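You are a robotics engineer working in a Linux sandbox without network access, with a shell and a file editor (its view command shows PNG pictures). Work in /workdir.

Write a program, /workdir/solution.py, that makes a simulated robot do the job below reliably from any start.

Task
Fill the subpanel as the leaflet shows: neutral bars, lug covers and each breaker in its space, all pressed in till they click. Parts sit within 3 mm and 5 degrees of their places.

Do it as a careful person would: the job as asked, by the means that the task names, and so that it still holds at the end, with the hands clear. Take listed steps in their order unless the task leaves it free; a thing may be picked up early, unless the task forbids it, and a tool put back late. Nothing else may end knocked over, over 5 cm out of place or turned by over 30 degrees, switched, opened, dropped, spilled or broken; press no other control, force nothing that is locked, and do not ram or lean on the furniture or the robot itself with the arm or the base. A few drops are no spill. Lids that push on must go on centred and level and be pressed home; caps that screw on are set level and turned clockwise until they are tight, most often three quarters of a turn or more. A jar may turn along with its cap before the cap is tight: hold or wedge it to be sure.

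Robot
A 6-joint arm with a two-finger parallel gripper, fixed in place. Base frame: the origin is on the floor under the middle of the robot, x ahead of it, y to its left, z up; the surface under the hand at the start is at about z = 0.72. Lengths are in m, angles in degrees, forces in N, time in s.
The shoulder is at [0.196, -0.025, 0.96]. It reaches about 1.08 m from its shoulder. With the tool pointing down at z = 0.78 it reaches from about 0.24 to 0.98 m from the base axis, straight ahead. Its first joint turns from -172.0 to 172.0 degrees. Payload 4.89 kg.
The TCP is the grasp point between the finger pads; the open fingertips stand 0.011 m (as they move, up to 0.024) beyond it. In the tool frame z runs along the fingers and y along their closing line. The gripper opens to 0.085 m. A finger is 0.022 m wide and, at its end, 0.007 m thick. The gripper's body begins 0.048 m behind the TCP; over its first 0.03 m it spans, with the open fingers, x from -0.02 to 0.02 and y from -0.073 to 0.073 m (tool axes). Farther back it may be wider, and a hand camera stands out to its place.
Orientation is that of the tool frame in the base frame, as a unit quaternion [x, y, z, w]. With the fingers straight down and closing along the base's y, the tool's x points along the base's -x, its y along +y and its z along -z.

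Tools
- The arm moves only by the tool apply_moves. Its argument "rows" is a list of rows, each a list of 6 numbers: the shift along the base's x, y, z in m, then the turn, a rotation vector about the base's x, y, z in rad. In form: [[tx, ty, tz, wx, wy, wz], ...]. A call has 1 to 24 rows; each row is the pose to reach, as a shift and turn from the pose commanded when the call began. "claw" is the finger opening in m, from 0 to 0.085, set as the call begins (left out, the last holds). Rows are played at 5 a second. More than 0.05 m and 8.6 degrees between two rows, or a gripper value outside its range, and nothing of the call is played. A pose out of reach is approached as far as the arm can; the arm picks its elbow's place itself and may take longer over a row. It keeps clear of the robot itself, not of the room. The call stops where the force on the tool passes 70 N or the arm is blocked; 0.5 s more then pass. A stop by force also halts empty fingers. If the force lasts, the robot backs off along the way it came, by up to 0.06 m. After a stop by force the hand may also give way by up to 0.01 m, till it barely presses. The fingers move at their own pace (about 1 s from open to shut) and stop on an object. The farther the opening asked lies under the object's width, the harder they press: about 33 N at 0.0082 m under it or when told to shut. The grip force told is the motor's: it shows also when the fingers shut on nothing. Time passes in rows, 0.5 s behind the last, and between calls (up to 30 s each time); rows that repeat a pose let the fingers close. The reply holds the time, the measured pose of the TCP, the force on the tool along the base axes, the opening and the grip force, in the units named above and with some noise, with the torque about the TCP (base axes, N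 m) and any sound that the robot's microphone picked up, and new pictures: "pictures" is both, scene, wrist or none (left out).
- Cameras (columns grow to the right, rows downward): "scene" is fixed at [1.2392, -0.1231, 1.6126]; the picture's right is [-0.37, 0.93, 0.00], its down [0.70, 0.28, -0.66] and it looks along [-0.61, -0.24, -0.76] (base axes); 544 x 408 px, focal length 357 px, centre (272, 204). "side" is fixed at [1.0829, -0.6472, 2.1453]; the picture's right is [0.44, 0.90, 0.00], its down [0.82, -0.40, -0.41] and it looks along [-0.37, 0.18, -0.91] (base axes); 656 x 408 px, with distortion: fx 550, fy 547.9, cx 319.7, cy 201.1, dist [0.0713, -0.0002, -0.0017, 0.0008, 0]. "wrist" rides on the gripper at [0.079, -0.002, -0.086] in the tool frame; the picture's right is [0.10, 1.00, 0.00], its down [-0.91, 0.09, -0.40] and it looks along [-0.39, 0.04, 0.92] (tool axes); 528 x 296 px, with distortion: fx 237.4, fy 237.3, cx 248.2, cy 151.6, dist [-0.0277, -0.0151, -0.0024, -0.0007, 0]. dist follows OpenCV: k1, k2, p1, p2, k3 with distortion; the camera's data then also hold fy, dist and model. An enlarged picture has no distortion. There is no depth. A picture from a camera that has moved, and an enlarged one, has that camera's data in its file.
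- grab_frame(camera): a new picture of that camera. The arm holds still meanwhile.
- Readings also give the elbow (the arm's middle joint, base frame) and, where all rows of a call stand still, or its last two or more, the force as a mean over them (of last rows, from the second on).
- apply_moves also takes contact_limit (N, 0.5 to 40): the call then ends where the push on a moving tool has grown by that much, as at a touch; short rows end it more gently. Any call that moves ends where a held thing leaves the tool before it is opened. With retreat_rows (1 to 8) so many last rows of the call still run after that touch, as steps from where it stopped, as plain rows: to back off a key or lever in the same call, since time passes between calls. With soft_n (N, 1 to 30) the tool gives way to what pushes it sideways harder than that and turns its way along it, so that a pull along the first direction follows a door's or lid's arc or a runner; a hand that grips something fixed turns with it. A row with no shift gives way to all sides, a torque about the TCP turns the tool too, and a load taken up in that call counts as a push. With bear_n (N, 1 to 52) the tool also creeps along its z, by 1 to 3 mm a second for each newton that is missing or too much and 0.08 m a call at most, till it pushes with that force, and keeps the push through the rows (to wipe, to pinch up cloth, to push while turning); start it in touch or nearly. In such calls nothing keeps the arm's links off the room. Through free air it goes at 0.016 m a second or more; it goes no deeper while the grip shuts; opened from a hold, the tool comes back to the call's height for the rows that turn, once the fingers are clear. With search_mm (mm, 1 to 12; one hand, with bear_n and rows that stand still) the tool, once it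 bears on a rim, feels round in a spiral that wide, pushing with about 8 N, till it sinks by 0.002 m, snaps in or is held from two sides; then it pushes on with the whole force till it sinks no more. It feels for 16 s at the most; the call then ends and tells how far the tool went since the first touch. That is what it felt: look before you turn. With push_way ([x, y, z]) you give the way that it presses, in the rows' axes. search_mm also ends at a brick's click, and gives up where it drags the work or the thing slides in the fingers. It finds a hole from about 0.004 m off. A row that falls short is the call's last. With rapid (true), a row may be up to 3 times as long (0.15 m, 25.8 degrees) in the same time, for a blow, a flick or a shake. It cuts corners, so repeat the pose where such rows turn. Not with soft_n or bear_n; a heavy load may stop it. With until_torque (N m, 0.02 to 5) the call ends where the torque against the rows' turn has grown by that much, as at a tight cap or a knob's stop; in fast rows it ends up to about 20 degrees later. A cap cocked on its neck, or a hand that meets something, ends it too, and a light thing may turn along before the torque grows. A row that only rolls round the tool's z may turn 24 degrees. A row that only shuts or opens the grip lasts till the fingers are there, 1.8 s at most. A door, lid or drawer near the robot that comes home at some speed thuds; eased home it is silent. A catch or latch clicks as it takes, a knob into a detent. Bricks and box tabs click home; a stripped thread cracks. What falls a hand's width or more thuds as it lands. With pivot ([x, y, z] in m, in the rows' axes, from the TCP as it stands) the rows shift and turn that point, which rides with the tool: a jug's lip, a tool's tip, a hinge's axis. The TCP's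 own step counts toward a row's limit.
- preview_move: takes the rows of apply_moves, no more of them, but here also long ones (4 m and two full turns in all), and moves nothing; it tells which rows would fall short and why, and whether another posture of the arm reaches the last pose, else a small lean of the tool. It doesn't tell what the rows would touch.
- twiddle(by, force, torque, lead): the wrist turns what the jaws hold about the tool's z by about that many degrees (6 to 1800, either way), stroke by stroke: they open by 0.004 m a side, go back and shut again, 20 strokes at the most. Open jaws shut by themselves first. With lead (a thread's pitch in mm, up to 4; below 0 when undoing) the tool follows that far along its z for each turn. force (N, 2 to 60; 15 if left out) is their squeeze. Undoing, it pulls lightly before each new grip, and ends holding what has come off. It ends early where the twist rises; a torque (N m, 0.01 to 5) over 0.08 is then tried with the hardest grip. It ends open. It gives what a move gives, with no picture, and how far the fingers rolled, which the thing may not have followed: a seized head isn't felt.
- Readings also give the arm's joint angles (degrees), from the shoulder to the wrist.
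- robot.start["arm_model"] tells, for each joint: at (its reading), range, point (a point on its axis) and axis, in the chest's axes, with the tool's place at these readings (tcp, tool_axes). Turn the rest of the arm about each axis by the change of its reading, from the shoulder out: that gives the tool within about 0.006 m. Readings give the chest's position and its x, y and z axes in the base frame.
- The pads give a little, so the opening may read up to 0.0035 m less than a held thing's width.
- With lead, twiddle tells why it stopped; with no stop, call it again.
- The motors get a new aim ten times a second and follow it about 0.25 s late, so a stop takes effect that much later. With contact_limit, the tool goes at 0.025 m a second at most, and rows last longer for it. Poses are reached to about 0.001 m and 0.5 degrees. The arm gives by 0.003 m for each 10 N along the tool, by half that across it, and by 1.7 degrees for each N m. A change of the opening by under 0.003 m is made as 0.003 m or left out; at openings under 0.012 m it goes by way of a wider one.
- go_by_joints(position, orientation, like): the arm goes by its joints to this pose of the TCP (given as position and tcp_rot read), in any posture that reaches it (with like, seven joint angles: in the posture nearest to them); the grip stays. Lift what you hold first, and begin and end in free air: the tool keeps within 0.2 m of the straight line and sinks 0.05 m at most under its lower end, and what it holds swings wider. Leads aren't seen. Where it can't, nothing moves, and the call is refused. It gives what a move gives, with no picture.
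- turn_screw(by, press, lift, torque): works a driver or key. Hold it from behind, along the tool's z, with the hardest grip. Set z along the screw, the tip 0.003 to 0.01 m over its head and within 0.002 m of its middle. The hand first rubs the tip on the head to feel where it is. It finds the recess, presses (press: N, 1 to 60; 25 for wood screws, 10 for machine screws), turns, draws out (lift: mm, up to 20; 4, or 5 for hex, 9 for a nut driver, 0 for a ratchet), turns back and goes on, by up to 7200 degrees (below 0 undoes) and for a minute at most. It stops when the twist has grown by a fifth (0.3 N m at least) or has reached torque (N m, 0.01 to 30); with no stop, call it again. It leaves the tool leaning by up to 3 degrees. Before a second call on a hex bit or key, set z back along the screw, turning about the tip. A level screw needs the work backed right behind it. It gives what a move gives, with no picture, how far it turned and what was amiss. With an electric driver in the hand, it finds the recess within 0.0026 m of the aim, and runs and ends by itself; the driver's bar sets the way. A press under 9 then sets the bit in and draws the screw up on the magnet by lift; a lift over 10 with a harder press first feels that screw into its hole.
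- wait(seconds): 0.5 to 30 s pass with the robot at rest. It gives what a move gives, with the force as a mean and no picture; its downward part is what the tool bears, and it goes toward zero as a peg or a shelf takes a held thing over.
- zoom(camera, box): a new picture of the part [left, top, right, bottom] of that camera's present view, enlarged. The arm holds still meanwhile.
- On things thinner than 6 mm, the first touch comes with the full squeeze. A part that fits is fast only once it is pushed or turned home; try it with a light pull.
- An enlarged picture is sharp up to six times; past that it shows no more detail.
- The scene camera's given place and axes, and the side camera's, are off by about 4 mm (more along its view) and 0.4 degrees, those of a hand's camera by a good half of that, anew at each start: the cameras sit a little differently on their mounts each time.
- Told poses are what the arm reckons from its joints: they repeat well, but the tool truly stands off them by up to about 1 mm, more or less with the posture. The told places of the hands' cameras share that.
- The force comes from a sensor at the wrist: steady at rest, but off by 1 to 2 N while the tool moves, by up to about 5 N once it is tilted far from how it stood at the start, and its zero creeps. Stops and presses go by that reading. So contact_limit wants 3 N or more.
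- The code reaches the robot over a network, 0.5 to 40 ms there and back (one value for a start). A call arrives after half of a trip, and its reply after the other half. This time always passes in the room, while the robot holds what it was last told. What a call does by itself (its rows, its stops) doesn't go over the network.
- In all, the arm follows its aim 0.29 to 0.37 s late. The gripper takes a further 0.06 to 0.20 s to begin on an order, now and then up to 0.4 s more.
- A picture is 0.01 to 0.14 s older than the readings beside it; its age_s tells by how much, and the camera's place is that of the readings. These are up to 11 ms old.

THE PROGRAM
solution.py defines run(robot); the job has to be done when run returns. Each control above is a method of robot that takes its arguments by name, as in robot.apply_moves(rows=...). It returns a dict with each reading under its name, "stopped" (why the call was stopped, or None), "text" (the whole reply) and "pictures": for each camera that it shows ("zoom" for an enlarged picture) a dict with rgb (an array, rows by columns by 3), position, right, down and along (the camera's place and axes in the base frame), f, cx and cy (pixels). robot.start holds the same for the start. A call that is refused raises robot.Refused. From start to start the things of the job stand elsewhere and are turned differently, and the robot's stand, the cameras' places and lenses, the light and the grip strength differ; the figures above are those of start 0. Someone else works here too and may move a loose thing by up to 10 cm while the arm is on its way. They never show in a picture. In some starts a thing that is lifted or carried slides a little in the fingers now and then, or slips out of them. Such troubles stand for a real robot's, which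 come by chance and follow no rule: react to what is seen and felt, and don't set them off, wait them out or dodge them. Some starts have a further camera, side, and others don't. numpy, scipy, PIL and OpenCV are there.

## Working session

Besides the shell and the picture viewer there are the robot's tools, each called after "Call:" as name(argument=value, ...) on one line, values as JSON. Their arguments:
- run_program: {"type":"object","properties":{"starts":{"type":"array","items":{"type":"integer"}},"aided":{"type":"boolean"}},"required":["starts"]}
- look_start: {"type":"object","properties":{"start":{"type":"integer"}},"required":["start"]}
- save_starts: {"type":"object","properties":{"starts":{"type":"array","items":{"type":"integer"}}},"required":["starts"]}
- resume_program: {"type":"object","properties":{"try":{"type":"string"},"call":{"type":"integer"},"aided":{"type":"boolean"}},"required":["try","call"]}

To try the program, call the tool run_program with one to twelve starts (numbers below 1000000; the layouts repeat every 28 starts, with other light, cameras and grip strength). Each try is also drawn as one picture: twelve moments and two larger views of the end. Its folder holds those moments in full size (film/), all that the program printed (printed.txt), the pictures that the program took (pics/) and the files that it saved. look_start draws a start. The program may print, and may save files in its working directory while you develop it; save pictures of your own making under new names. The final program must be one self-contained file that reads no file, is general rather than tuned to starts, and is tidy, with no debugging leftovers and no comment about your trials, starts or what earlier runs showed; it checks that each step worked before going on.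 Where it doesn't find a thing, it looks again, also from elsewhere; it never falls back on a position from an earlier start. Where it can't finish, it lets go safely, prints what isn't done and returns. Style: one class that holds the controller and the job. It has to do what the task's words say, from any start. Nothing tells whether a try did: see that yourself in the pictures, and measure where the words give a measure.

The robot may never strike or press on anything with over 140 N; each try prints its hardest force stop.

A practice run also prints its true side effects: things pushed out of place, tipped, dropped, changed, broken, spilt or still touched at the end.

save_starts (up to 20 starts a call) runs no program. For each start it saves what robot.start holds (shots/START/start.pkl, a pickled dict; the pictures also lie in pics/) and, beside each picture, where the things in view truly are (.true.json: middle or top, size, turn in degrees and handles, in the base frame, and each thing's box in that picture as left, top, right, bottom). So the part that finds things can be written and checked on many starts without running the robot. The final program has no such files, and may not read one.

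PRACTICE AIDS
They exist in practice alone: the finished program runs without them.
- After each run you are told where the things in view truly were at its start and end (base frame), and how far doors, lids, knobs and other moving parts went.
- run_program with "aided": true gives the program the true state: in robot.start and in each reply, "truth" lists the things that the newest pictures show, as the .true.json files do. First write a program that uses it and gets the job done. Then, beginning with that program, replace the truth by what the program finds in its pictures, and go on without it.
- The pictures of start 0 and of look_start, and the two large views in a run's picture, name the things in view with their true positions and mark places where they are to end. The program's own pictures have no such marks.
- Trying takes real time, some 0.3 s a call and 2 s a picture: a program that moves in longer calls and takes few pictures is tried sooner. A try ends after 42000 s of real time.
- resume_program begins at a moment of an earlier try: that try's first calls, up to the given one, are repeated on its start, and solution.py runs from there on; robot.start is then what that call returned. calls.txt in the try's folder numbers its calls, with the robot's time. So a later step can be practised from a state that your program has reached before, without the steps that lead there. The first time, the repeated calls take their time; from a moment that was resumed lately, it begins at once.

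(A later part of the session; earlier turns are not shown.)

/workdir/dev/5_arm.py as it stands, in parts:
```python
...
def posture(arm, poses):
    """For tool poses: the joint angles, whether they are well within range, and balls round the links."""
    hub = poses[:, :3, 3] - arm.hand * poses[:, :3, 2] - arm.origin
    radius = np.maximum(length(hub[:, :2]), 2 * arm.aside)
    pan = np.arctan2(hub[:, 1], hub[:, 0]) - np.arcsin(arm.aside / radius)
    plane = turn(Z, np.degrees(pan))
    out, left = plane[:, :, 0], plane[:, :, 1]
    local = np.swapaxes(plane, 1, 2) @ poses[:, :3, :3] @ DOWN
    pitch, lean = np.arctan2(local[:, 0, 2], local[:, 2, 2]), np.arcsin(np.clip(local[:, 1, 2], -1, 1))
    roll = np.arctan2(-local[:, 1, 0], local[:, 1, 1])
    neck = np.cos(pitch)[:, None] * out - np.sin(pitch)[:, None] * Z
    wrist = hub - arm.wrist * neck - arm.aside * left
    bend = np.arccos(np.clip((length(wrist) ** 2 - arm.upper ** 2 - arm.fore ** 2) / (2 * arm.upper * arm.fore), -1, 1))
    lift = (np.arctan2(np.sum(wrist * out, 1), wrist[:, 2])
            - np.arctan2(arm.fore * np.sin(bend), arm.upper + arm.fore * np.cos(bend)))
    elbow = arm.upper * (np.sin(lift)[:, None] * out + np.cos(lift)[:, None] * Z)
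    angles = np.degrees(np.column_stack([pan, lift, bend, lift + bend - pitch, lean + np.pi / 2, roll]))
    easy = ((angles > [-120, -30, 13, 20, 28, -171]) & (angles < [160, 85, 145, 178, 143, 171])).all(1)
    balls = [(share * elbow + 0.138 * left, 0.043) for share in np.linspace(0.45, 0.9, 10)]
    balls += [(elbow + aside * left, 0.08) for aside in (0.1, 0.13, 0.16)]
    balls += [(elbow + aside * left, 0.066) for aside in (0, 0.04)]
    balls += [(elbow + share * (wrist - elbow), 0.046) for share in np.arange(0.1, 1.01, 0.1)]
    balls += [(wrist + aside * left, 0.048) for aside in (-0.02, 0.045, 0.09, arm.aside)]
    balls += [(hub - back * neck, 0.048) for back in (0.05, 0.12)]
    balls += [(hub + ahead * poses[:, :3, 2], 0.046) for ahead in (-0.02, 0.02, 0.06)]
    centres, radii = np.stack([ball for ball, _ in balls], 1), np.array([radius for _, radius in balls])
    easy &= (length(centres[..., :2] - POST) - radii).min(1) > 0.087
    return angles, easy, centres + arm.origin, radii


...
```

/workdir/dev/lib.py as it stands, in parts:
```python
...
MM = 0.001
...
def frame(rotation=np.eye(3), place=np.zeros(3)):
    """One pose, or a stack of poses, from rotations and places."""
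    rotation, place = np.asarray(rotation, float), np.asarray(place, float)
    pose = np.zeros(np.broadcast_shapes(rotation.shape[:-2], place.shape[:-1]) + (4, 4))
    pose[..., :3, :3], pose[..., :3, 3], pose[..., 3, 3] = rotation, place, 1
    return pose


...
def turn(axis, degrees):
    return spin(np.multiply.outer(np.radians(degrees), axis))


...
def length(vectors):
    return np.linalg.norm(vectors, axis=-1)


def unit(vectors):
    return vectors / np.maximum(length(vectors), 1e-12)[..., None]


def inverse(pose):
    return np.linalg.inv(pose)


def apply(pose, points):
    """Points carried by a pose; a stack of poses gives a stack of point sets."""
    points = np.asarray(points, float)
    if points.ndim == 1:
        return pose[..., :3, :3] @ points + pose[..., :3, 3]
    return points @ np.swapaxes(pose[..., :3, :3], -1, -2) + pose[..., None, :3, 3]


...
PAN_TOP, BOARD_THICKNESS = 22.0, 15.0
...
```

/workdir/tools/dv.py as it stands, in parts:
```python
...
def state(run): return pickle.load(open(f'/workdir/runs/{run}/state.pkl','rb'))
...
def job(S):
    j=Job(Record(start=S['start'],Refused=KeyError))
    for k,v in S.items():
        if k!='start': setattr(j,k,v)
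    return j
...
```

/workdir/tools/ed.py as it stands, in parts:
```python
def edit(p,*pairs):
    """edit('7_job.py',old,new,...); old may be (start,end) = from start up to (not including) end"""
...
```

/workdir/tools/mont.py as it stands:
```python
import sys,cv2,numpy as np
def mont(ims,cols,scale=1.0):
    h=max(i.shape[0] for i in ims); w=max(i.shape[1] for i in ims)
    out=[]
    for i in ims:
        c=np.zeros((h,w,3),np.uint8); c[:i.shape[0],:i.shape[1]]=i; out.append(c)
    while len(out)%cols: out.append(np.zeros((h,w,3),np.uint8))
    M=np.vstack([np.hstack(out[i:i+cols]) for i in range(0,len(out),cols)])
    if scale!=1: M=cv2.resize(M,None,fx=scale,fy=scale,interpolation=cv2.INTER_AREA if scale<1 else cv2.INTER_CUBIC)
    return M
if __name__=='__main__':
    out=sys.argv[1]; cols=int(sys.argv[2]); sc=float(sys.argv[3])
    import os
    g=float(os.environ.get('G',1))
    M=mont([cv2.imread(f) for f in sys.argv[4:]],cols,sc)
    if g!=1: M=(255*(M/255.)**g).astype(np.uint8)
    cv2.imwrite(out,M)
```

```bash
cd /workdir && cat dev/8_job.py dev/rec.py dev/x_leaf.py dev/build.py; cat tools/dv.py tools/lay.py tools/t_plan.py
```

```text
    # ---- reading the leaflet and finding the parts

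    def measure_leaflet(self):
        """Fits the pose of the leaflet, over whose upper edge the arm has to reach."""
        sheet, views = self.panel @ LEAFLET, []
        for x in (-0.08, 0.08):
            self.face(apply(sheet, [x, 0.16, 0]), unit(sheet[:3, 2] + 0.6 * Z + 2 * x * sheet[:3, 0]), 0.33,
                      (self.panel[:3, 1], -self.panel[:3, 1]))
            views += self.pictures("wrist", apply(sheet, corners(SHEET.bounds + [-0.02, 0.02])), MM)
        sheet = refine(SHEET, draw_in(SHEET, sheet, views, [], (8, 4, 2), LEVEL), views, (2, 1.5, 1.5), [], LEVEL)
        if edge_support(SHEET, sheet, views)[0] < 0.3:
            raise RuntimeError("the leaflet does not fit its pictures")
        self.leaflet = sheet

    def read_leaflet(self):
        """Reads which part goes where from the leaflet's drawing of the full panel."""
        sheet, headings = self.leaflet, (self.panel[:3, 1], -self.panel[:3, 1])
        grid = plane_grid(sheet, np.arange(80, 220, 0.25) * MM, np.arange(12, 116, 0.25) * MM)
        for rise, distance in ((1.2, 0.24), (0.6, 0.28), (2.0, 0.2)):
            self.face(grid.mean((0, 1)), unit(sheet[:3, 2] + rise * Z), distance, headings)
            view, = self.pictures("wrist", grid.reshape(-1, 3))
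            seats = seats_for(read_spaces(sample(view.log, project(view, grid))))
            if seats:
                self.seats = [Record(shape=self.shape(kind), pose=self.panel @ shift(np.array(place) * self.scale * MM),
                                     filled=False, clicked=False) for kind, place in seats]
                self.grips = {kind: make_grips(self.shape(kind), self.bracket[:3, 3]) for kind in dict(seats)}
                return
        raise RuntimeError("the leaflet could not be read")

    def kinds(self):
        return [self.shape(kind) for kind in self.grips]

    def some_missing(self):
        return len(self.parts) < sum(not seat.filled for seat in self.seats)

    def forget(self, part):
        self.parts = [other for other in self.parts if other is not part]

    def place_of(self, thing):
        """The middle of a thing in the panel's frame."""
        return apply(inverse(self.panel) @ thing.pose, thing.shape.centre)

    def look_from(self, slopes, middle, half, distance, grain=None):
        """Pictures of a box from several sides, with the edges of the panel and its parts marked as known."""
        views = [view for slope in slopes for view in self.look_over(np.array(middle), half, slope, distance, grain)]
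        fixed = [Record(shape=self.shape("panel"), pose=self.panel)] + [seat for seat in self.seats if seat.filled]
        for view, thing in itertools.product(views, fixed):
            strike_edges(view.fresh, view, thing, self.furniture()[1:])
        return views

    def check_part(self, part, views):
        """Measures a part anew in pictures, or forgets it if they do not show it."""
        views = views_of(views, apply(part.pose, part.shape.centre))
        if views:
            found = settle(alike(part.shape, self.kinds()), part.pose, views, self.palette, self.bodies(part))
            vars(part).update(vars(found))
            if not found.sure:
                self.forget(part)

    def inspect(self, part):
        """Looks at a part closely from three sides."""
        axes = (inverse(self.panel) @ part.pose)[:3, :3]
        along = unit(axes[:2, 2 if abs(axes[2, 2]) < 0.7 else 0])
        across = along[::-1] * [-1, 1] * np.sign(along[0])
        half = length(part.shape.bounds[:, 1] - part.shape.centre) + 5 * MM
        self.check_part(part, self.look_from((0.6 * along, 0.45 * across, -0.6 * along), self.place_of(part),
                                             (half, half, 0), 0.21))

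    def take_stock(self, views, region, barred):
        """Brings what is known of the loose parts in a region of the table up to date."""
        for part in self.parts:
            if part is not self.held and inside(self.place_of(part)[None, :2], np.array([region]))[0]:
                self.check_part(part, views)
        if self.some_missing():
            bodies = self.bodies()
            rough = guesses(self.kinds(), views, self.palette, self.panel, region, self.things(), bodies, barred)
            found = find_parts(rough, self.kinds(), views, self.palette, bodies)
            self.parts = self.parts + found
            for part in found:
                if not part.plain or part.pose[2, 2] < 0.999 or part.pose[2, 3] > self.panel[2, 3] + 5 * MM:
                    self.inspect(part)

    def survey(self, barred):
        """Looks for the parts all over the table."""
        self.parts = []
        for side in (1, -1):
            slopes = (0, 0), (-0.35 * side, 0.15), (0.15 * side, 0.4)
            views = [view for y in (-0.07, 0.19)
                     for view in self.look_from(slopes, (side * 0.4, y, 0.01), (0.2, 0.15, 0), 0.38, 0.7 * MM)]
            xs = side * np.arange(0.25, 0.41, 0.02)
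            grounds = dict(board=plane_grid(self.panel, xs, np.arange(-0.14, 0.15, 0.02)),
                           table=plane_grid(self.panel, 1.3 * xs, np.arange(0.2, 0.33, 0.02), -BOARD_THICKNESS * MM))
            self.palette = make_palette(self.grey, **{name: median_tint(views, grid.reshape(-1, 3), self.bodies())
                                                      for name, grid in grounds.items()})
            self.take_stock(views, (sorted((side * 0.2, side * 0.59)), (-0.21, 0.33)), barred)
        if self.some_missing():
            views = [view for x in (-0.11, 0.11) for view in self.look_from(
                ((-0.3, -0.1), (0.3, -0.1)), (x, -0.165, 0.01), (0.15, 0.06, 0), 0.28, 0.7 * MM)]
            self.take_stock(views, ((-0.24, 0.24), (-0.21, -0.12)), barred)

    def search(self, place, half):
        """Looks anew at what lies round a place in the panel's frame."""
        views = self.look_from(((-0.35, 0), (0, 0.3), (0.35, 0), (0, -0.15)), (*place[:2], 0.01), (half, half, 0),
                               0.2 + half, 0.7 * MM)
        region = np.clip(place[:2, None] + np.array([-1, 1]) * (half - 0.02), TABLE[:, :1], TABLE[:, 1:])
        self.take_stock(views, region, [])

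    def search_everywhere(self):
        self.survey([(self.panel, self.shape("panel").bounds[None])])
        for x, y in itertools.product((-0.12, 0.12, 0.34, -0.34, 0.5, -0.5), (-0.07, 0.1)):
            if self.some_missing():
                self.search(np.array([x, y]), 0.16)

    # ---- planning

    def way_out(self, tool, shape, pose, holding=True):
        """Poses from a grip on a part up along the pads, till hand and load are clear of all parts."""
        way, heights = unit(Z - tool[2, 1] * tool[:3, 1]), apply(pose, corners(shape.bounds))[:, 2]
        lowest = min(apply(tool, all_corners(self.hand(0.04)))[:, 2].min(), heights.min() if holding else np.inf)
        rise = max(self.panel[2, 3] + CRUISE, heights.max() + 12 * MM) - lowest
        return shift(np.outer(np.linspace(0, rise / way[2], 9), way)) @ tool

    def opening_at(self, take, pose, solids, margin):
        """The opening with which the hand gets at a part at that pose and away from it, or None."""
        shape = take.part.shape
        way, own = self.way_out(pose @ take.hold, shape, pose), make_solids([(pose, shape.boxes)])
        if (box_gaps(way[:1], self.hand(take.width - SQUEEZE), solids, margin).min() < margin
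                or not self.arm_fits(way[::4], solids).all()):
            return None
        lifted = box_gaps(way @ inverse(take.hold), shape.boxes, solids, 0)
        if lifted[1:].min() < lifted[0] - 1.5 * MM:
            return None
        for opening in np.minimum(take.width + np.array([20, 12, 6]) * MM, OPEN):
            if (box_gaps(way, self.hand(opening, take.width - SQUEEZE), solids, margin).min() >= margin
                    and box_gaps(way[1:], self.hand(opening), own, MM).min() >= MM):
                return opening
        return None

    def takes(self, part, pose, costs, solids, margin):
        """The ways to take a part that lies at a pose, the cheapest first and one of each family."""
        grips, done = self.grips[part.shape.kind], set()
        tools = pose @ grips.holds
        costs = costs + lean_cost(-tools[:, 2, 2], 80)
        usable = np.flatnonzero(np.isfinite(costs) & (abs(tools[:, 2, 1]) < 0.72))
        for index in sorted(usable[self.arm_fits(tools[usable], solids)] if len(usable) else [], key=costs.item):
            if grips.families[index] not in done:
                take = Record(part=part, hold=grips.holds[index], width=grips.widths[index], resting=grips.resting[index])
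                take.opening = self.opening_at(take, pose, solids, margin)
                if take.opening:
                    done.add(grips.families[index])
                    yield take

    def easiest(self, take, goals, solids, margin):
        """Those of the goals at which the part can be put down when held so, the easiest first."""
        angles, easy, _, _ = posture(self.arm, goals @ take.hold)
        strain = np.square((angles[:, 2:] - [80, 105, 88, 0]) / [65, 75, 55, 250]).sum(1)
        return (goal for goal in goals[easy][np.argsort(strain[easy])] if self.opening_at(take, goal, solids, margin))

    def free_spots(self, part):
        """Points of the bare table with room round them, those near the part first."""
        cell, floor = 5 * MM, -BOARD_THICKNESS * self.scale * MM
        xs, ys = (np.arange(low + 0.025, high - 0.025, cell) for low, high in TABLE)
        free = height_map(self.bodies(part), self.panel, xs, ys) < floor + MM
        room = cv2.distanceTransform(np.pad(np.uint8(free), 1), cv2.DIST_L2, 5)[1:-1, 1:-1].ravel() * cell
        points, spots = plane_grid(self.panel, xs, ys, floor).reshape(-1, 3), []
        costs = np.where(room > 0.04, length(points - part.pose[:3, 3]) - 12 * np.minimum(room, 0.08), np.inf)
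        while len(spots) < 8 and np.isfinite(costs).any():
            spots.append(points[costs.argmin()])
            costs[length(points - spots[-1]) < 0.06] = np.inf
        return spots

    def to_seat(self, part, seat, margin):
        """A way to take a part straight into its seat, or None."""
        solids = make_solids(self.bodies(part))
        for take in self.takes(part, part.pose, self.grips[part.shape.kind].seating, solids, margin):
            for room in (5 * MM, MM):
                for goal in self.easiest(take, seat_poses(seat), solids, room):
                    return Record(**vars(take), goal=goal, final=True)
        return None

    def to_table(self, part, turns, margin):
        """A way to set a part down so that it needs that many more turns and can be taken for them, or None."""
        grips, needed, solids = self.grips[part.shape.kind], turns_needed(part.shape.kind), make_solids(self.bodies(part))
        ups, spots = np.flatnonzero(needed == turns), self.free_spots(part)
        for take in self.takes(part, part.pose, grips.resting[:, ups].min(1), solids, margin):
            up = ups[take.resting[ups].argmin()]
            for onward in (grips.seating, grips.resting[:, needed < turns].min(1, initial=np.inf)):
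                total = onward + lean_cost(-grips.holds[:, :3, 2] @ UPS[up], 80)
                onward = np.where(total < total.min() + 4, onward, np.inf)
                for spot in spots if np.isfinite(onward).any() else ():
                    for goal in self.easiest(take, resting_poses(part.shape, up, spot), solids, 1.5 * MM):
                        if next(self.takes(part, goal, onward, solids, 2.5 * MM), None):
                            return Record(**vars(take), goal=goal, final=False)
        return None

    def moves(self, seat):
        """The moves to try for a seat: into it, nearer to upright, to a better place, a neighbour out of the way."""
        def turns(part):
            return turns_needed(part.shape.kind)[way_up(part.pose)]

        def distance(thing, other):
            return length(self.place_of(thing) - self.place_of(other))

        margins = 2.5 * MM, MM
        strays = [part for part in self.parts
                  if inside(self.place_of(part)[None, :2], self.shape("panel").bounds[None, :2])[0]]
        fitting = sorted((part for part in self.parts if part.shape is seat.shape),
                         key=lambda part: turns(part) + distance(part, seat))
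        for group in (strays, fitting):
            for margin, part in itertools.product(margins, group):
                yield part.shape is seat.shape and self.to_seat(part, seat, margin)
                yield from (self.to_table(part, fewer, margin) for fewer in range(turns(part)))
            for margin, part in itertools.product(margins, group):
                yield from (self.to_table(part, more, margin) for more in range(turns(part), 3))
        for part in fitting:
            for other in sorted(self.parts, key=lambda other: distance(other, part))[1:]:
                if distance(other, part) < 0.13:
                    yield from (self.to_table(other, count, margin) for margin in margins for count in range(3))
# ======== dev recorder ========
import pickle as _pk, time as _time, traceback as _tb
np.set_printoptions(precision=2,suppress=True,linewidth=200)
_LOG=open('log.txt','w',buffering=1); _T0=_time.time(); _V=open('views.pkl','wb'); _N=[0,0]
def note(*a): print(f'[{_time.time()-_T0:.0f}s c{_N[0]} v{_N[1]}]',*a,file=_LOG)
class Rec:
    def __init__(s,r): s.r=r; s.start=r.start; s.Refused=r.Refused; s.spent=0; s.truth=None
    def __getattr__(s,n):
        def f(**k):
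            t=_time.time(); _N[0]+=1
            r=getattr(s.r,n)(**k); s.spent+=_time.time()-t
            if r.get('truth') is not None: s.truth=r['truth']
            if n=='apply_moves':
                x=[l for l in r['text'].split('\n') if l.split(':')[0] not in('t','position','tcp_rot','force','mean force','moment','width','grip_force','joint angles','elbow','chest position','chest axes','stops so far','hardest press of base, trunk or arm so far',"joints allow a turn about the tool's z of")]
                if x: note('   !',[l[:150] if 'as was asked' not in l else 'touch' for l in x],r['force'])
            return r
        return f
_zoom=Job.zoom
def _z(self,camera,box):
    v=_zoom(self,camera,box); v.index=_N[1]; _N[1]+=1
    _pk.dump(dict(png=cv2.imencode('.png',v.rgb.astype(np.uint8))[1],told=v.pose@inverse(self.mounts[camera]),camera=camera,f=v.f,centre=v.centre,blinds=v.blinds,tool=self.tool,width=self.reading['width'],call=_N[0],tag=getattr(self,'tag',''),truth=self.robot.truth),_V); _V.flush()
    return v
Job.zoom=_z
def dump_state(j,name='state.pkl'):
    _pk.dump(dict(start=j.robot.start,**{k:v for k,v in vars(j).items() if k not in('robot','cameras','grips') and not callable(v)}),open(name,'wb'))
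def fk(arm,q):
    pan,lift,bend,pitch=q; P=turn(Z,pan); s=lambda a:np.array([np.sin(np.radians(a)),0,np.cos(np.radians(a))])
    R=P@turn(Y,pitch)@DOWN
    hub=arm.origin+P@(arm.upper*s(lift)+arm.fore*s(lift+bend)+arm.aside*Y+arm.wrist*s(90+pitch))
    return frame(R,hub+arm.hand*R[:,2])
def run(robot):
    j=Job(Rec(robot)); hits=[]
    try:
        j.sight_panel(); j.tag='panel'; j.measure_panel(); j.tag='leaf'; j.measure_leaflet(); j.tag='leaflet'; j.read_leaflet()
        note((inverse(j.panel)@j.leaflet)[:3,3]*1000,''.join(s.shape.kind[0] for s in j.seats))
        j.tag='survey'; j.survey([(j.panel,j.shape('panel').bounds[None])]); note(len(j.parts),'parts')
    except Exception: note(_tb.format_exc()); print('failed')
    try:
        sol=make_solids([(j.leaflet,SHEET.boxes[:1])])
        def pose(pan,lift): return fk(j.arm,(pan,lift,32,-35))
        def gap(pan,lift): return ball_gaps(*posture(j.arm,pose(pan,lift)[None])[2:],sol)[0]
        first=True
        for pan in range(-5,-101,-7):
            L=[l for l in np.arange(40,72,.25) if gap(pan,l)<.008]
            if not L: continue
            if first: j.travel(pose(pan,L[0]-10)); first=False
            j.slide(pose(pan,min(L[0]-5,j.reading['joint angles'][1])),.02); j.slide(pose(pan,L[0]-1),.01)
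            for l in L:
                try: j.follow(pose(pan,l)[None])
                except RuntimeError as e:
                    a=j.reading['joint angles']; note(pan,l,a[:2],'%.1f'%(1000*gap(*a[:2])),str(e)[:30]); hits.append((l,a,str(e))); break
                if j.tool[2,3]<j.panel[2,3]+.11: note(pan,'low',l,'%.1f'%(1000*gap(pan,l))); hits.append((l,j.reading['joint angles'],'free')); break
            try: j.slide(pose(pan,l-9),.02)
            except RuntimeError: pass
    except Exception: note(_tb.format_exc()); print('failed')
    j.hits=hits; note('done',j.robot.spent); dump_state(j)
"""build.py [dev|final|lib] [extra files]"""
import sys,glob
mode=sys.argv[1]
src=''.join(open(f).read() for f in sorted(glob.glob('/workdir/dev/[1-9]*_*.py')))
open('/workdir/dev/lib.py','w').write(src)
if mode=='dev': src+='\n\n'+open('/workdir/dev/rec.py').read()+''.join('\n'+open(f).read() for f in sys.argv[2:])
if mode!='lib': open('/workdir/solution.py','w').write(src)
"""dev helpers: load recorded views, draw overlays"""
import pickle,sys,time
sys.path.insert(0,'/workdir/dev');sys.path.insert(0,'/workdir/tools')
from lib import *
from truth import truth
from mont import mont
np.set_printoptions(precision=2,suppress=True,linewidth=200)
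def raw(run):
    out=[]
    with open(f'/workdir/runs/{run}/views.pkl','rb') as f:
        while True:
            try: out.append(pickle.load(f))
            except Exception: return out
def state(run): return pickle.load(open(f'/workdir/runs/{run}/state.pkl','rb'))
def toview(d,mounts=None):
    rgb=cv2.imdecode(d['png'],1); T=d['told']
    v=make_view(dict(rgb=rgb,right=T[:3,0],down=T[:3,1],along=T[:3,2],position=T[:3,3],f=d['f'],cx=d['centre'][0]+.5,cy=d['centre'][1]+.5),d['camera'])
    if mounts: v.pose=v.pose@mounts[d['camera']]
    v.blinds=d['blinds']; v.tag=d['tag']; v.tool=d['tool']; v.width=d['width']
    return v
def draw(v,items,g=.75,z=1,others=()):
    im=(255*(v.rgb[...,::-1]/255)**g).astype(np.uint8).copy()
    if z!=1: im=cv2.resize(im,None,fx=z,fy=z,interpolation=cv2.INTER_CUBIC)
    for it in items:
        sh,P=it[:2]; col=it[2] if len(it)>2 else (0,255,0)
        c=seen_edges(v,sh,P,others)
        for p in (project(v,apply(P,sh.edges[c]))+.5)*z-.5: cv2.circle(im,(int(p[0]*8),int(p[1]*8)),5,col,-1,cv2.LINE_AA,3)
    return im
def save(ims,cols,scale=1,name='a'): cv2.imwrite(f'/workdir/view/{name}.png',mont(ims,cols,scale))
SURVEYS=(4,5,8,9,12,15,21,23,24,27)
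def survey(s,tags=('survey','front')):
    r=f'011_start{s}'; S=state(r); S['panel']=shift(S['scale']*MM*Z)@S['panel']
    return S,[toview(d,S['mounts']) for d in raw(r) if d['tag'].startswith(tags)]
def stops(V): return [list(g) for _,g in itertools.groupby(V,lambda v:tuple(np.round(v.tool[:3,3],2)))]
def ortho(W,P,xs,ys,h=0):
    G=plane_grid(P,xs,ys,h); out=np.zeros(G.shape,np.float32)
    for v in W:
        p=project(v,G); m=in_picture(v,p); out[m]=sample(v.rgb,p)[m]
    return out
def job(S):
    j=Job(Record(start=S['start'],Refused=KeyError))
    for k,v in S.items():
        if k!='start': setattr(j,k,v)
    return j
def palette(s,j,V):
    _,P=survey(s,('panel',)); sh=j.shape('panel'); B=j.bodies()
    grey=median_tint(P,apply(j.panel,sh.skin[(sh.paints=='steel')&(sh.skin[:,2]<.005)&(sh.normals[:,2]>.9)]),B)
    xs=np.r_[np.arange(.25,.41,.02),-np.arange(.25,.41,.02)]
    return make_palette(grey,board=median_tint(V,plane_grid(j.panel,xs,np.arange(-.14,.15,.02)).reshape(-1,3),B),table=median_tint(V,plane_grid(j.panel,xs*1.3,np.arange(.2,.33,.02),-.013).reshape(-1,3),B))
def crops(V,sh,P,n=4,size=.06,px=260,over=True,g=.75):
    c=apply(P,sh.centre); out=[]
    W=sorted([v for v in V if in_picture(v,project(v,c),25)],key=lambda v:-np.min(np.r_[project(v,c),v.extent-project(v,c)]))
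    W=[min(T,key=W.index) for T in stops([v for v in V if any(v is w for w in W)])] if 0 else W
    for v in W[:n]:
        r=size*pixels_per_metre(v,c); m=project(v,c); z=px/2/r
        im=cv2.warpAffine((255*(v.rgb[...,::-1]/255)**g).astype(np.uint8),np.array([[z,0,px/2-z*m[0]],[0,z,px/2-z*m[1]]]),(px,px),flags=cv2.INTER_CUBIC)
        if over:
            for p in (project(v,apply(P,sh.edges[seen_edges(v,sh,P)]))-m)*z+px/2: cv2.circle(im,(int(p[0]*8),int(p[1]*8)),4,(0,255,0),-1,cv2.LINE_AA,3)
        out.append(im)
    return out+[np.zeros((px,px,3),np.uint8)]*(n-len(out))
"""approximate layouts from truth files"""
import sys; sys.path.insert(0,'/workdir/tools')
from dv import *
C=pickle.load(open('/workdir/tools/coarse.pkl','rb'))
SL=np.array([(g*x,y) for g in(1,-1) for x,y in[(283,0),(355,0),(414.5,0),(270,-112),(330,-112),(389.5,-112)]])*MM@[1,1j]
def layout(s):
    S=pickle.load(open(f'/workdir/shots/{s}/start.pkl','rb')); j=job(dict(start=S)); T=truth(s)
    up=[t for t in T if t['kind'] in POLES and t['tilt']==0]; c=np.array([t['centre'] for t in up]); p=c[:,:2]@[1,1j]
    a=complex(*C[s][0][:2,0])*C[s][2]; b=complex(*C[s][0][:2,3])
    for lim in(.04,.02,.008,.004):
        d=abs(p[:,None]-(a*SL+b)); k=d.min(1)<lim; q=SL[d.argmin(1)][k]
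        a,b=np.linalg.lstsq(np.c_[q,np.ones(len(q))],p[k],rcond=None)[0]
    j.scale=abs(a); j.panel=frame(turn(Z,np.degrees(np.angle(a))),[b.real,b.imag,np.median(c[:,2])-.0341*j.scale]); j.leaflet=j.panel@LEAFLET
    return j,T,k.sum()
import sys; sys.path.insert(0,'/workdir/tools')
from dv import *
def setup(s):
    S=state(f'011_start{s}'); S['panel']=shift(S['scale']*MM*Z)@S['panel']; j=job(S)
    seats=seats_for([dict(o='orange',r='red',w='white',b='blue',g='green')[c] for c in 'oorrwbbrbwrbgg'])
    j.seats=[Record(shape=j.shape(k),pose=j.panel@shift(np.array(p)*j.scale*MM),filled=False,clicked=False) for k,p in seats]
    j.grips={k:make_grips(j.shape(k),j.bracket[:3,3]) for k in dict(seats)}
    j.parts=[Record(shape=j.shape(k),pose=P) for k,P in pickle.load(open(f'/workdir/runs/011_start{s}/found.pkl','rb'))]
    j.parts=[p for p in j.parts if j.place_of(p)[2]<.045]
    return j
lean=lambda T:np.degrees(np.arccos(np.clip(-T[2,2],-1,1)))
if __name__=='__main__':
  for s in map(int,sys.argv[1:]):
    j=setup(s); t=time.time(); out=[]; at=j.panel@frame(DOWN,[.3,0,.2])
    for seat in j.seats:
        o=seat.shape.kind[:2]+':'
        for n in range(7):
            m=next(filter(None,j.moves(seat)),None)
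            if m is None: o+='FAIL'; break
            p=m.part; a=p.pose@m.hold; b=m.goal@m.hold
            o+='%s%d/%d/w%d+%d'%('' if p.shape is seat.shape else '['+p.shape.kind[:2]+']',lean(a)+.5,lean(b)+.5,m.width*1000,(m.opening-m.width)*1000+.5) if not (m.final and lean(a)<1 and m.opening-m.width>.019) else '.'
            H=[(np.eye(4),j.hand(m.opening))]
            if j.route(at,j.way_out(a,p.shape,p.pose,False)[-1],H,j.no_go()) is None: o+='!A'
            j.held=p
            if j.route(j.way_out(a,p.shape,p.pose)[-1],j.way_out(b,p.shape,m.goal)[-1],[(np.eye(4),j.hand(m.width)),(inverse(m.hold),p.shape.boxes)],j.no_go()) is None: o+='!B'
            j.held=None; p.pose=m.goal; at=j.way_out(b,p.shape,m.goal,False)[-1]
            if m.final: j.forget(p); seat.filled=True; break
            o+='@%d,%d>'%tuple(j.place_of(p)[:2]*100)
        out.append(o)
    print(s,'%.0fs'%(time.time()-t),' '.join(out),flush=True)
```

```bash
cd /workdir && for s in 2 13 14; do echo "== $s"; grep -v '!' runs/013_start$s/log.txt | cut -c1-170 | head -24 | grep -v '\^\^\|~~'; done
```

```text
== 2
[72s c41 v24] [ 12.17 176.86  64.53] bbccorrwbbrbwrbg
[158s c120 v78] Traceback (most recent call last):
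  File "solution.py", line 1583, in run
    j.tag='survey'; j.survey([(j.panel,j.shape('panel').bounds[None])]); note(len(j.parts),'parts')
  File "solution.py", line 1421, in survey
    self.take_stock(views, (sorted((side * 0.2, side * 0.59)), (-0.21, 0.33)), barred)
  File "solution.py", line 1407, in take_stock
    self.inspect(part)
  File "solution.py", line 1392, in inspect
    self.check_part(part, self.look_from((0.6 * along, 0.45 * across, -0.6 * along), self.place_of(part),
                                         (half, half, 0), 0.21))
  File "solution.py", line 1371, in look_from
    views = [view for slope in slopes for view in self.look_over(np.array(middle), half, slope, distance, grain)]
  File "solution.py", line 1260, in look_over
    self.face(apply(self.panel, middle), way, distance, () if half[0] == half[1] else (short, -short))
  File "solution.py", line 1253, in face
    return self.travel(pose)
== 13
[75s c41 v24] [ -0.41 175.61  64.62] bbccorrwbbrbwrbg
[90s c68 v44] Traceback (most recent call last):
  File "solution.py", line 1583, in run
    j.tag='survey'; j.survey([(j.panel,j.shape('panel').bounds[None])]); note(len(j.parts),'parts')
  File "solution.py", line 1419, in survey
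    self.palette = make_palette(self.grey, **{name: median_tint(views, grid.reshape(-1, 3), self.bodies())
  File "solution.py", line 551, in median_tint
    return np.median(np.vstack([tints_of(sample(view.log, project(view, seen)))
                                for view, seen in sights if len(seen)]), 0)
    return _nx.concatenate(arrs, 0, dtype=dtype, casting=casting)
ValueError: need at least one array to concatenate

[96s c76 v44] -26 69.25 [-26.0, 69.3] 3.6 the upper arm leant on somethi
[100s c82 v44] -33 64.5 [-33.0, 64.6] 4.7 the upper arm leant on somethi
[104s c88 v44] -40 63.0 [-40.0, 63.2] 4.2 the upper arm leant on somethi
[108s c94 v44] -47 61.5 [-47.0, 61.7] 4.6 the upper arm leant on somethi
[112s c102 v44] -54 60.75 [-54.0, 60.8] 3.3 the upper arm leant on somethi
[117s c109 v44] -61 59.75 [-60.9, 59.9] 3.6 the upper arm leant on somethi
== 14
[76s c35 v18] [ -7.74 169.75  65.28] bbccorrwbbrbwrbg
[91s c66 v42] Traceback (most recent call last):
  File "solution.py", line 1583, in run
    j.tag='survey'; j.survey([(j.panel,j.shape('panel').bounds[None])]); note(len(j.parts),'parts')
  File "solution.py", line 1419, in survey
    self.palette = make_palette(self.grey, **{name: median_tint(views, grid.reshape(-1, 3), self.bodies())
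  File "solution.py", line 551, in median_tint
    return np.median(np.vstack([tints_of(sample(view.log, project(view, seen)))
                                for view, seen in sights if len(seen)]), 0)
    return _nx.concatenate(arrs, 0, dtype=dtype, casting=casting)
ValueError: need at least one array to concatenate

[94s c70 v42] -26 67.0 [-26.0, 67.0] 6.5 the forearm leant on something
[98s c74 v42] -33 67.75 [-33.0, 67.6] 7.6 the forearm leant on something
[103s c81 v42] -40 67.25 [-40.0, 67.4] -0.1 the forearm leant on something
[108s c92 v42] -47 66.75 [-47.0, 66.9] -6.7 the upper arm leant on somethi
[114s c101 v42] -54 65.5 [-54.0, 65.3] -0.6 the upper arm leant on somethi
[118s c106 v42] -61 64.0 [-61.0, 64.2] 4.1 the upper arm leant on somethi
```

```bash
cd /workdir && python3 tools/mont.py view/a.png 2 1.3 shots/2/pics/000_scene.png shots/5/pics/000_scene.png 2>&1 | tail -1; ls shots/2 shots/2/pics
```

```text
shots/2:
pics
start.pkl

shots/2/pics:
000_scene.json
000_scene.png
000_scene.true.json
000_side.json
000_side.png
000_side.true.json
000_wrist.json
000_wrist.png
000_wrist.true.json
```

View /workdir/view/a.png

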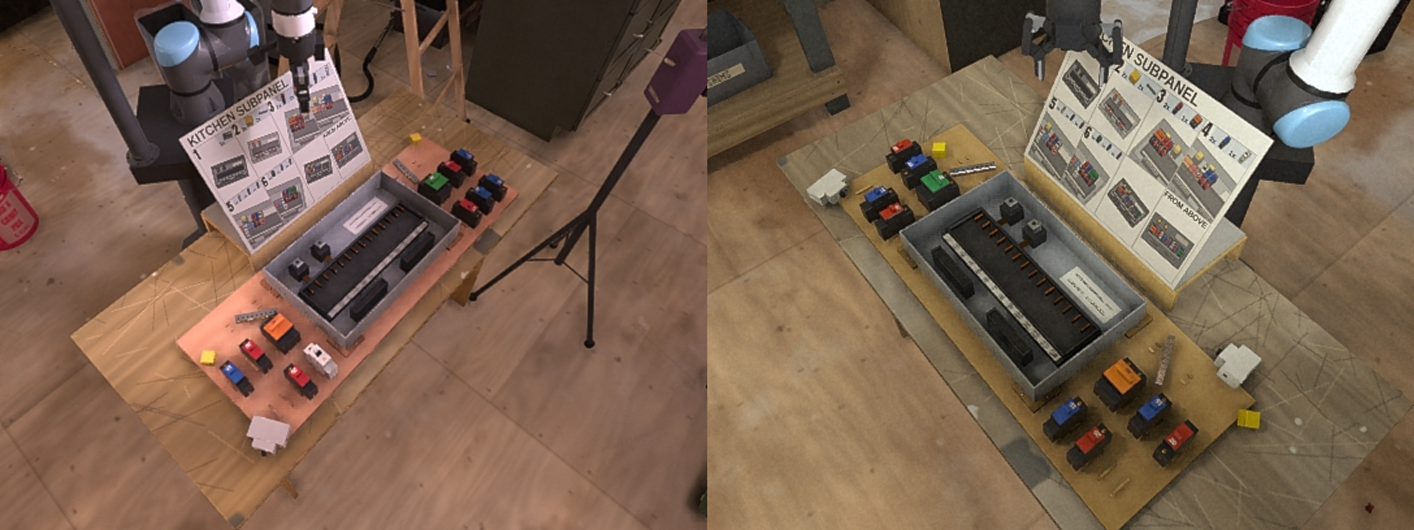

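```bash
cd /workdir && grep -n 'RuntimeError\|!' runs/013_start2/log.txt | cut -c1-220 | head -12; cat tools/truth.py; python3 - <<'E'
import sys; sys.path.insert(0,'tools')
from dv import *
for s in (13,14):
    S=state(f'013_start{s}'); j=job(S); print(s,j.scale)
E
```

```text
1:[60s c30 v19]    ! ['touch'] [-0.5, 0.1, 0.5]
3:[158s c120 v78]    ! ['the forearm leant on something, up to 8 N'] [0.3, 0.2, -0.2]
35:    raise RuntimeError(trouble)
36:RuntimeError: the forearm leant on something
38:[167s c136 v78]    ! ['the forearm leant on something, up to 5 N'] [1.4, 1.4, 2.1]
40:[173s c147 v78]    ! ['the forearm leant on something, up to 8 N'] [1.3, 0.9, 1.8]
42:[173s c148 v78]    ! ['the forearm leant on something, up to 6 N'] [1.3, 1.2, 1.1]
43:[177s c156 v78]    ! ['the upper arm leant on something, up to 5 N'] [1.5, 0.8, 1.9]
45:[181s c163 v78]    ! ['the upper arm leant on something, up to 15 N'] [1.9, 1.1, 1.6]
47:[182s c164 v78]    ! ['the upper arm leant on something, up to 15 N'] [1.7, 0.7, 1.3]
48:[184s c167 v78]    ! ['the upper arm leant on something, up to 21 N'] [2.1, 1.0, 1.8]
50:[185s c168 v78]    ! ['the upper arm leant on something, up to 21 N'] [1.4, 0.7, 0.7]
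import json,numpy as np
def truth(s):
    T={}
    for c in ['side','scene','wrist']:
        try: th=json.load(open(f'/workdir/shots/{s}/pics/000_{c}.true.json'))['things']
        except FileNotFoundError: continue
        for t in th: T[(t['name'],tuple(t['centre']))]=dict(t,kind={'neutral':'bar','yellow':'cover'}.get(t['name'].split()[0],t['name'].split()[0]))
    return list(T.values())
13 0.9528324271708783
14 0.929152802117481
```

```bash
cd /workdir && cat > tools/t_hits.py <<'E'
import sys; sys.path.insert(0,'/workdir/tools')
from dv import *
H=[]
for s in (2,6,10,13,14,25):
    S=state(f'013_start{s}'); j=job(S)
    for l,a,txt in S['hits']:
        pan,lift=a[:2]; bend=a[3]
        P=frame(turn(Z,pan)@turn(Y,lift),j.arm.origin)   # z along upper arm, x = underside
        E=apply(inverse(P)@j.leaflet,[[-.21,.297,0],[.21,.297,0]])
        H.append((s,pan,lift,bend,'fore' in txt,E))
if __name__=='__main__':
  for s,pan,lift,bend,f,E in H:
    at=lambda y:(E[0]+(E[1]-E[0])*(y-E[0,1])/(E[1,1]-E[0,1]))[[2,0]]*1000
    print(s,'%5.0f %.1f %.0f'%(pan,lift,bend),'F' if f else 'U','y-range',(E[:,1]*1000).round(),'t,n@y=7',at(.007).round(),'@70',at(.07).round(),'@138',at(.138).round())
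E
python3 tools/t_hits.py
```

```text
2   -19 71.1 33 F y-range [-389.  -39.] t,n@y=7 [441.  51.] @70 [480.  64.] @138 [523.  79.]
2   -26 68.6 32 F y-range [-365.   11.] t,n@y=7 [410.  59.] @70 [439.  70.] @138 [471.  83.]
2   -33 67.6 32 U y-range [-336.   59.] t,n@y=7 [390.  58.] @70 [410.  67.] @138 [433.  76.]
2   -40 65.6 32 U y-range [-302.  109.] t,n@y=7 [375.  66.] @70 [387.  72.] @138 [401.  78.]
2   -47 64.6 32 U y-range [-263.  155.] t,n@y=7 [366.  69.] @70 [372.  72.] @138 [377.  74.]
6   -19 69.6 32 F y-range [-390.   -5.] t,n@y=7 [404.  48.] @70 [430.  57.] @138 [458.  68.]
6   -26 68.9 32 F y-range [-360.   43.] t,n@y=7 [386.  46.] @70 [404.  53.] @138 [423.  60.]
6   -33 65.4 32 U y-range [-324.   90.] t,n@y=7 [372.  65.] @70 [382.  69.] @138 [392.  74.]
6   -40 64.4 32 U y-range [-284.  135.] t,n@y=7 [366.  69.] @70 [369.  70.] @138 [371.  72.]
10    -5 68.0 32 F y-range [-368.  -25.] t,n@y=7 [476.  81.] @70 [517.  98.] @138 [562. 115.]
10   -12 67.0 32 F y-range [-340.   30.] t,n@y=7 [443.  76.] @70 [474.  89.] @138 [507. 103.]
10   -19 67.5 32 F y-range [-307.   86.] t,n@y=7 [420.  62.] @70 [443.  71.] @138 [467.  81.]
10   -26 66.1 32 U y-range [-269.  138.] t,n@y=7 [404.  66.] @70 [418.  72.] @138 [434.  79.]
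10   -33 64.7 32 U y-range [-228.  189.] t,n@y=7 [393.  71.] @70 [400.  75.] @138 [408.  78.]
10   -40 63.6 32 U y-range [-182.  238.] t,n@y=7 [388.  77.] @70 [388.  77.] @138 [389.  77.]
13   -26 69.3 32 U y-range [-309.  100.] t,n@y=7 [300.  20.] @70 [313.  25.] @138 [327.  31.]
13   -33 64.6 32 U y-range [-281.  137.] t,n@y=7 [291.  42.] @70 [297.  45.] @138 [303.  48.]
13   -40 63.2 32 U y-range [-248.  172.] t,n@y=7 [288.  48.] @70 [287.  47.] @138 [285.  47.]
13   -47 61.7 32 U y-range [-211.  204.] t,n@y=7 [288.  57.] @70 [280.  52.] @138 [272.  47.]
13   -54 60.8 32 U y-range [-172.  233.] t,n@y=7 [293.  64.] @70 [278.  56.] @138 [262.  47.]
13   -61 59.9 32 U y-range [-130.  259.] t,n@y=7 [302.  74.] @70 [279.  61.] @138 [255.  48.]
13   -68 59.5 32 U y-range [-85. 281.] t,n@y=7 [316.  85.] @70 [286.  67.] @138 [253.  48.]
13   -75 59.6 32 U y-range [-41. 298.] t,n@y=7 [337.  97.] @70 [298.  74.] @138 [255.  49.]
13   -82 60.1 32 U y-range [  6. 312.] t,n@y=7 [370. 112.] @70 [318.  83.] @138 [263.  51.]
13   -89 61.2 32 U y-range [ 52. 320.] t,n@y=7 [417. 130.] @70 [350.  93.] @138 [279.  54.]
13   -96 63.5 31 U y-range [ 97. 324.] t,n@y=7 [491. 147.] @70 [403. 104.] @138 [308.  56.]
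14   -26 67.0 32 F y-range [-373.    2.] t,n@y=7 [468.  88.] @70 [497. 101.] @138 [529. 114.]
14   -33 67.6 32 F y-range [-336.   59.] t,n@y=7 [446.  74.] @70 [467.  83.] @138 [490.  92.]
14   -40 67.4 32 F y-range [-295.  114.] t,n@y=7 [431.  69.] @70 [444.  75.] @138 [458.  81.]
14   -47 66.9 31 U y-range [-250.  168.] t,n@y=7 [422.  69.] @70 [428.  72.] @138 [434.  75.]
14   -54 65.3 32 U y-range [-200.  220.] t,n@y=7 [417.  80.] @70 [416.  79.] @138 [415.  79.]
14   -61 64.2 32 U y-range [-148.  268.] t,n@y=7 [419.  90.] @70 [410.  86.] @138 [401.  81.]
14   -68 63.7 32 U y-range [-94. 311.] t,n@y=7 [426.  97.] @70 [411.  90.] @138 [395.  82.]
14   -75 63.5 33 U y-range [-38. 351.] t,n@y=7 [442. 107.] @70 [419.  95.] @138 [394.  83.]
14   -82 64.1 32 U y-range [ 18. 385.] t,n@y=7 [466. 113.] @70 [434.  98.] @138 [400.  81.]
14   -89 64.3 32 U y-range [ 75. 414.] t,n@y=7 [500. 128.] @70 [459. 108.] @138 [414.  86.]
14   -96 65.1 32 U y-range [130. 436.] t,n@y=7 [551. 144.] @70 [497. 119.] @138 [439.  92.]
25    -5 67.7 32 F y-range [-359.  -14.] t,n@y=7 [489.  96.] @70 [530. 113.] @138 [573. 131.]
25   -12 67.9 32 F y-range [-328.   43.] t,n@y=7 [456.  81.] @70 [487.  94.] @138 [520. 107.]
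25   -19 68.2 32 U y-range [-292.  101.] t,n@y=7 [433.  69.] @70 [455.  78.] @138 [479.  88.]
25   -26 66.4 32 U y-range [-251.  156.] t,n@y=7 [415.  76.] @70 [429.  82.] @138 [444.  89.]
25   -33 64.9 32 U y-range [-207.  210.] t,n@y=7 [403.  83.] @70 [410.  86.] @138 [418.  89.]
25   -40 64.4 32 U y-range [-160.  260.] t,n@y=7 [399.  84.] @70 [399.  84.] @138 [399.  84.]
```

```bash
cd /workdir && cat > /tmp/f.py <<'E'
import sys; sys.path.insert(0,'/workdir/tools')
from t_hits import *
from scipy.optimize import least_squares
SS=(2,6,10,13,14,25); u=np.linspace(0,1,211)[:,None]
def cap(P,a,b):
    d=b-a; k=np.clip((P-a)@d/max(d@d,1e-9),0,1); return length(P-a-k[:,None]*d).min()
def res(p,pr=False):
    out=[]
    for s,pan,lift,bend,f,E in H:
        P=(E[0]+u*(E[1]-E[0]))*1000+[p[SS.index(s)],0,0]
        d=np.array([np.sin(np.radians(bend)),0,np.cos(np.radians(bend))])
        gu=min(cap(P,np.array([0,138,0.]),np.array([0,138,400.]))-p[6],cap(P,np.array([0,p[7],p[9]]),np.array([0,p[8],p[9]]))-p[10])
        c=np.array([0,p[11],425.])+p[12]*d
        gf=cap(P,c,c+1e-3*d)-p[13]
        out.append(gf if f else gu)
        if pr: print(s,int(pan),'F' if f else 'U','%.0f %.0f'%(gu,gf),end=' | ')
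    return np.r_[out,p[:6]*.3]
r=least_squares(res,np.r_[np.zeros(6),45,130,160,410,78,20,20,70],loss='soft_l1'); print(r.x); res(r.x,1)
E
python3 /tmp/f.py
```

```text
[  4.1    2.62   6.33  -0.21   4.44  -4.36  46.33 106.18 156.26 410.09  83.61  -1.43  36.16  63.35]
2 -19 F 68 -1 | 2 -26 F 31 1 | 2 -32 U -0 16 | 2 -40 U -3 33 | 2 -47 U 1 41 | 6 -19 F 39 1 | 6 -26 F -0 12 | 6 -33 U -4 33 | 6 -40 U 0 40 | 10 -5 F 76 1 | 10 -12 F 40 -0 | 10 -19 F 7 -2 | 10 -26 U -1 12 | 10 -33 U -0 23 | 10 -40 U 3 30 | 13 -26 U 0 91 | 13 -33 U 1 103 | 13 -40 U 0 107 | 13 -47 U 1 106 | 13 -54 U -0 101 | 13 -60 U 0 93 | 13 -68 U -0 83 | 13 -74 U -1 72 | 13 -82 U -1 64 | 13 -89 U 0 69 | 13 -96 U -0 86 | 14 -26 F 66 7 | 14 -33 F 28 -4 | 14 -40 F 7 -3 | 14 -47 U -3 2 | 14 -54 U -0 12 | 14 -61 U 2 20 | 14 -67 U 3 25 | 14 -75 U 3 30 | 14 -81 U -1 35 | 14 -89 U 0 56 | 14 -96 U -0 91 | 25 -5 F 78 6 | 25 -12 F 39 -8 | 25 -19 U 10 -12 | 25 -26 U 1 4 | 25 -33 U -0 15 | 25 -40 U -3 20 | 
```

```bash
cd /workdir && python3 - <<'E'
import sys; sys.path.insert(0,'tools')
from ed import edit
edit('5_arm.py',("    balls = [(share * elbow","    balls += [(elbow + share"),
"""    forearm = unit(wrist - elbow)
    balls = [(share * elbow + 0.138 * left, 0.047) for share in np.linspace(0.45, 0.9, 10)]
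    balls += [(0.965 * elbow + aside * left, 0.082) for aside in (0.106, 0.131, 0.156)]
    balls += [(elbow + 0.03 * forearm, 0.07), (elbow + 0.04 * left, 0.066)]
""")
edit('8_job.py',"np.arange(0.2, 0.33, 0.02), -BOARD_THICKNESS * MM))","np.arange(0.2, 0.33, 0.02), -0.01))")
E
cat tools/ed.py; sed -n '38,50p' dev/5_arm.py
```

```text
def edit(p,*pairs):
    """edit('7_job.py',old,new,...); old may be (start,end) = from start up to (not including) end"""
    s=open('/workdir/dev/'+p).read()
    for a,b in zip(pairs[::2],pairs[1::2]):
        if isinstance(a,tuple):
            assert s.count(a[0])==1,(s.count(a[0]),a[0]); i=s.index(a[0]); a=s[i:s.index(a[1],i+1) if a[1] else None]
        assert s.count(a)==1,(s.count(a),a)
        s=s.replace(a,b)
    open('/workdir/dev/'+p,'w').write(s)
    neck = np.cos(pitch)[:, None] * out - np.sin(pitch)[:, None] * Z
    wrist = hub - arm.wrist * neck - arm.aside * left
    bend = np.arccos(np.clip((length(wrist) ** 2 - arm.upper ** 2 - arm.fore ** 2) / (2 * arm.upper * arm.fore), -1, 1))
    lift = (np.arctan2(np.sum(wrist * out, 1), wrist[:, 2])
            - np.arctan2(arm.fore * np.sin(bend), arm.upper + arm.fore * np.cos(bend)))
    elbow = arm.upper * (np.sin(lift)[:, None] * out + np.cos(lift)[:, None] * Z)
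    angles = np.degrees(np.column_stack([pan, lift, bend, lift + bend - pitch, lean + np.pi / 2, roll]))
    easy = ((angles > [-120, -30, 13, 20, 28, -171]) & (angles < [160, 85, 145, 178, 143, 171])).all(1)
    forearm = unit(wrist - elbow)
    balls = [(share * elbow + 0.138 * left, 0.047) for share in np.linspace(0.45, 0.9, 10)]
    balls += [(0.965 * elbow + aside * left, 0.082) for aside in (0.106, 0.131, 0.156)]
    balls += [(elbow + 0.03 * forearm, 0.07), (elbow + 0.04 * left, 0.066)]
    balls += [(elbow + share * (wrist - elbow), 0.046) for share in np.arange(0.1, 1.01, 0.1)]
```

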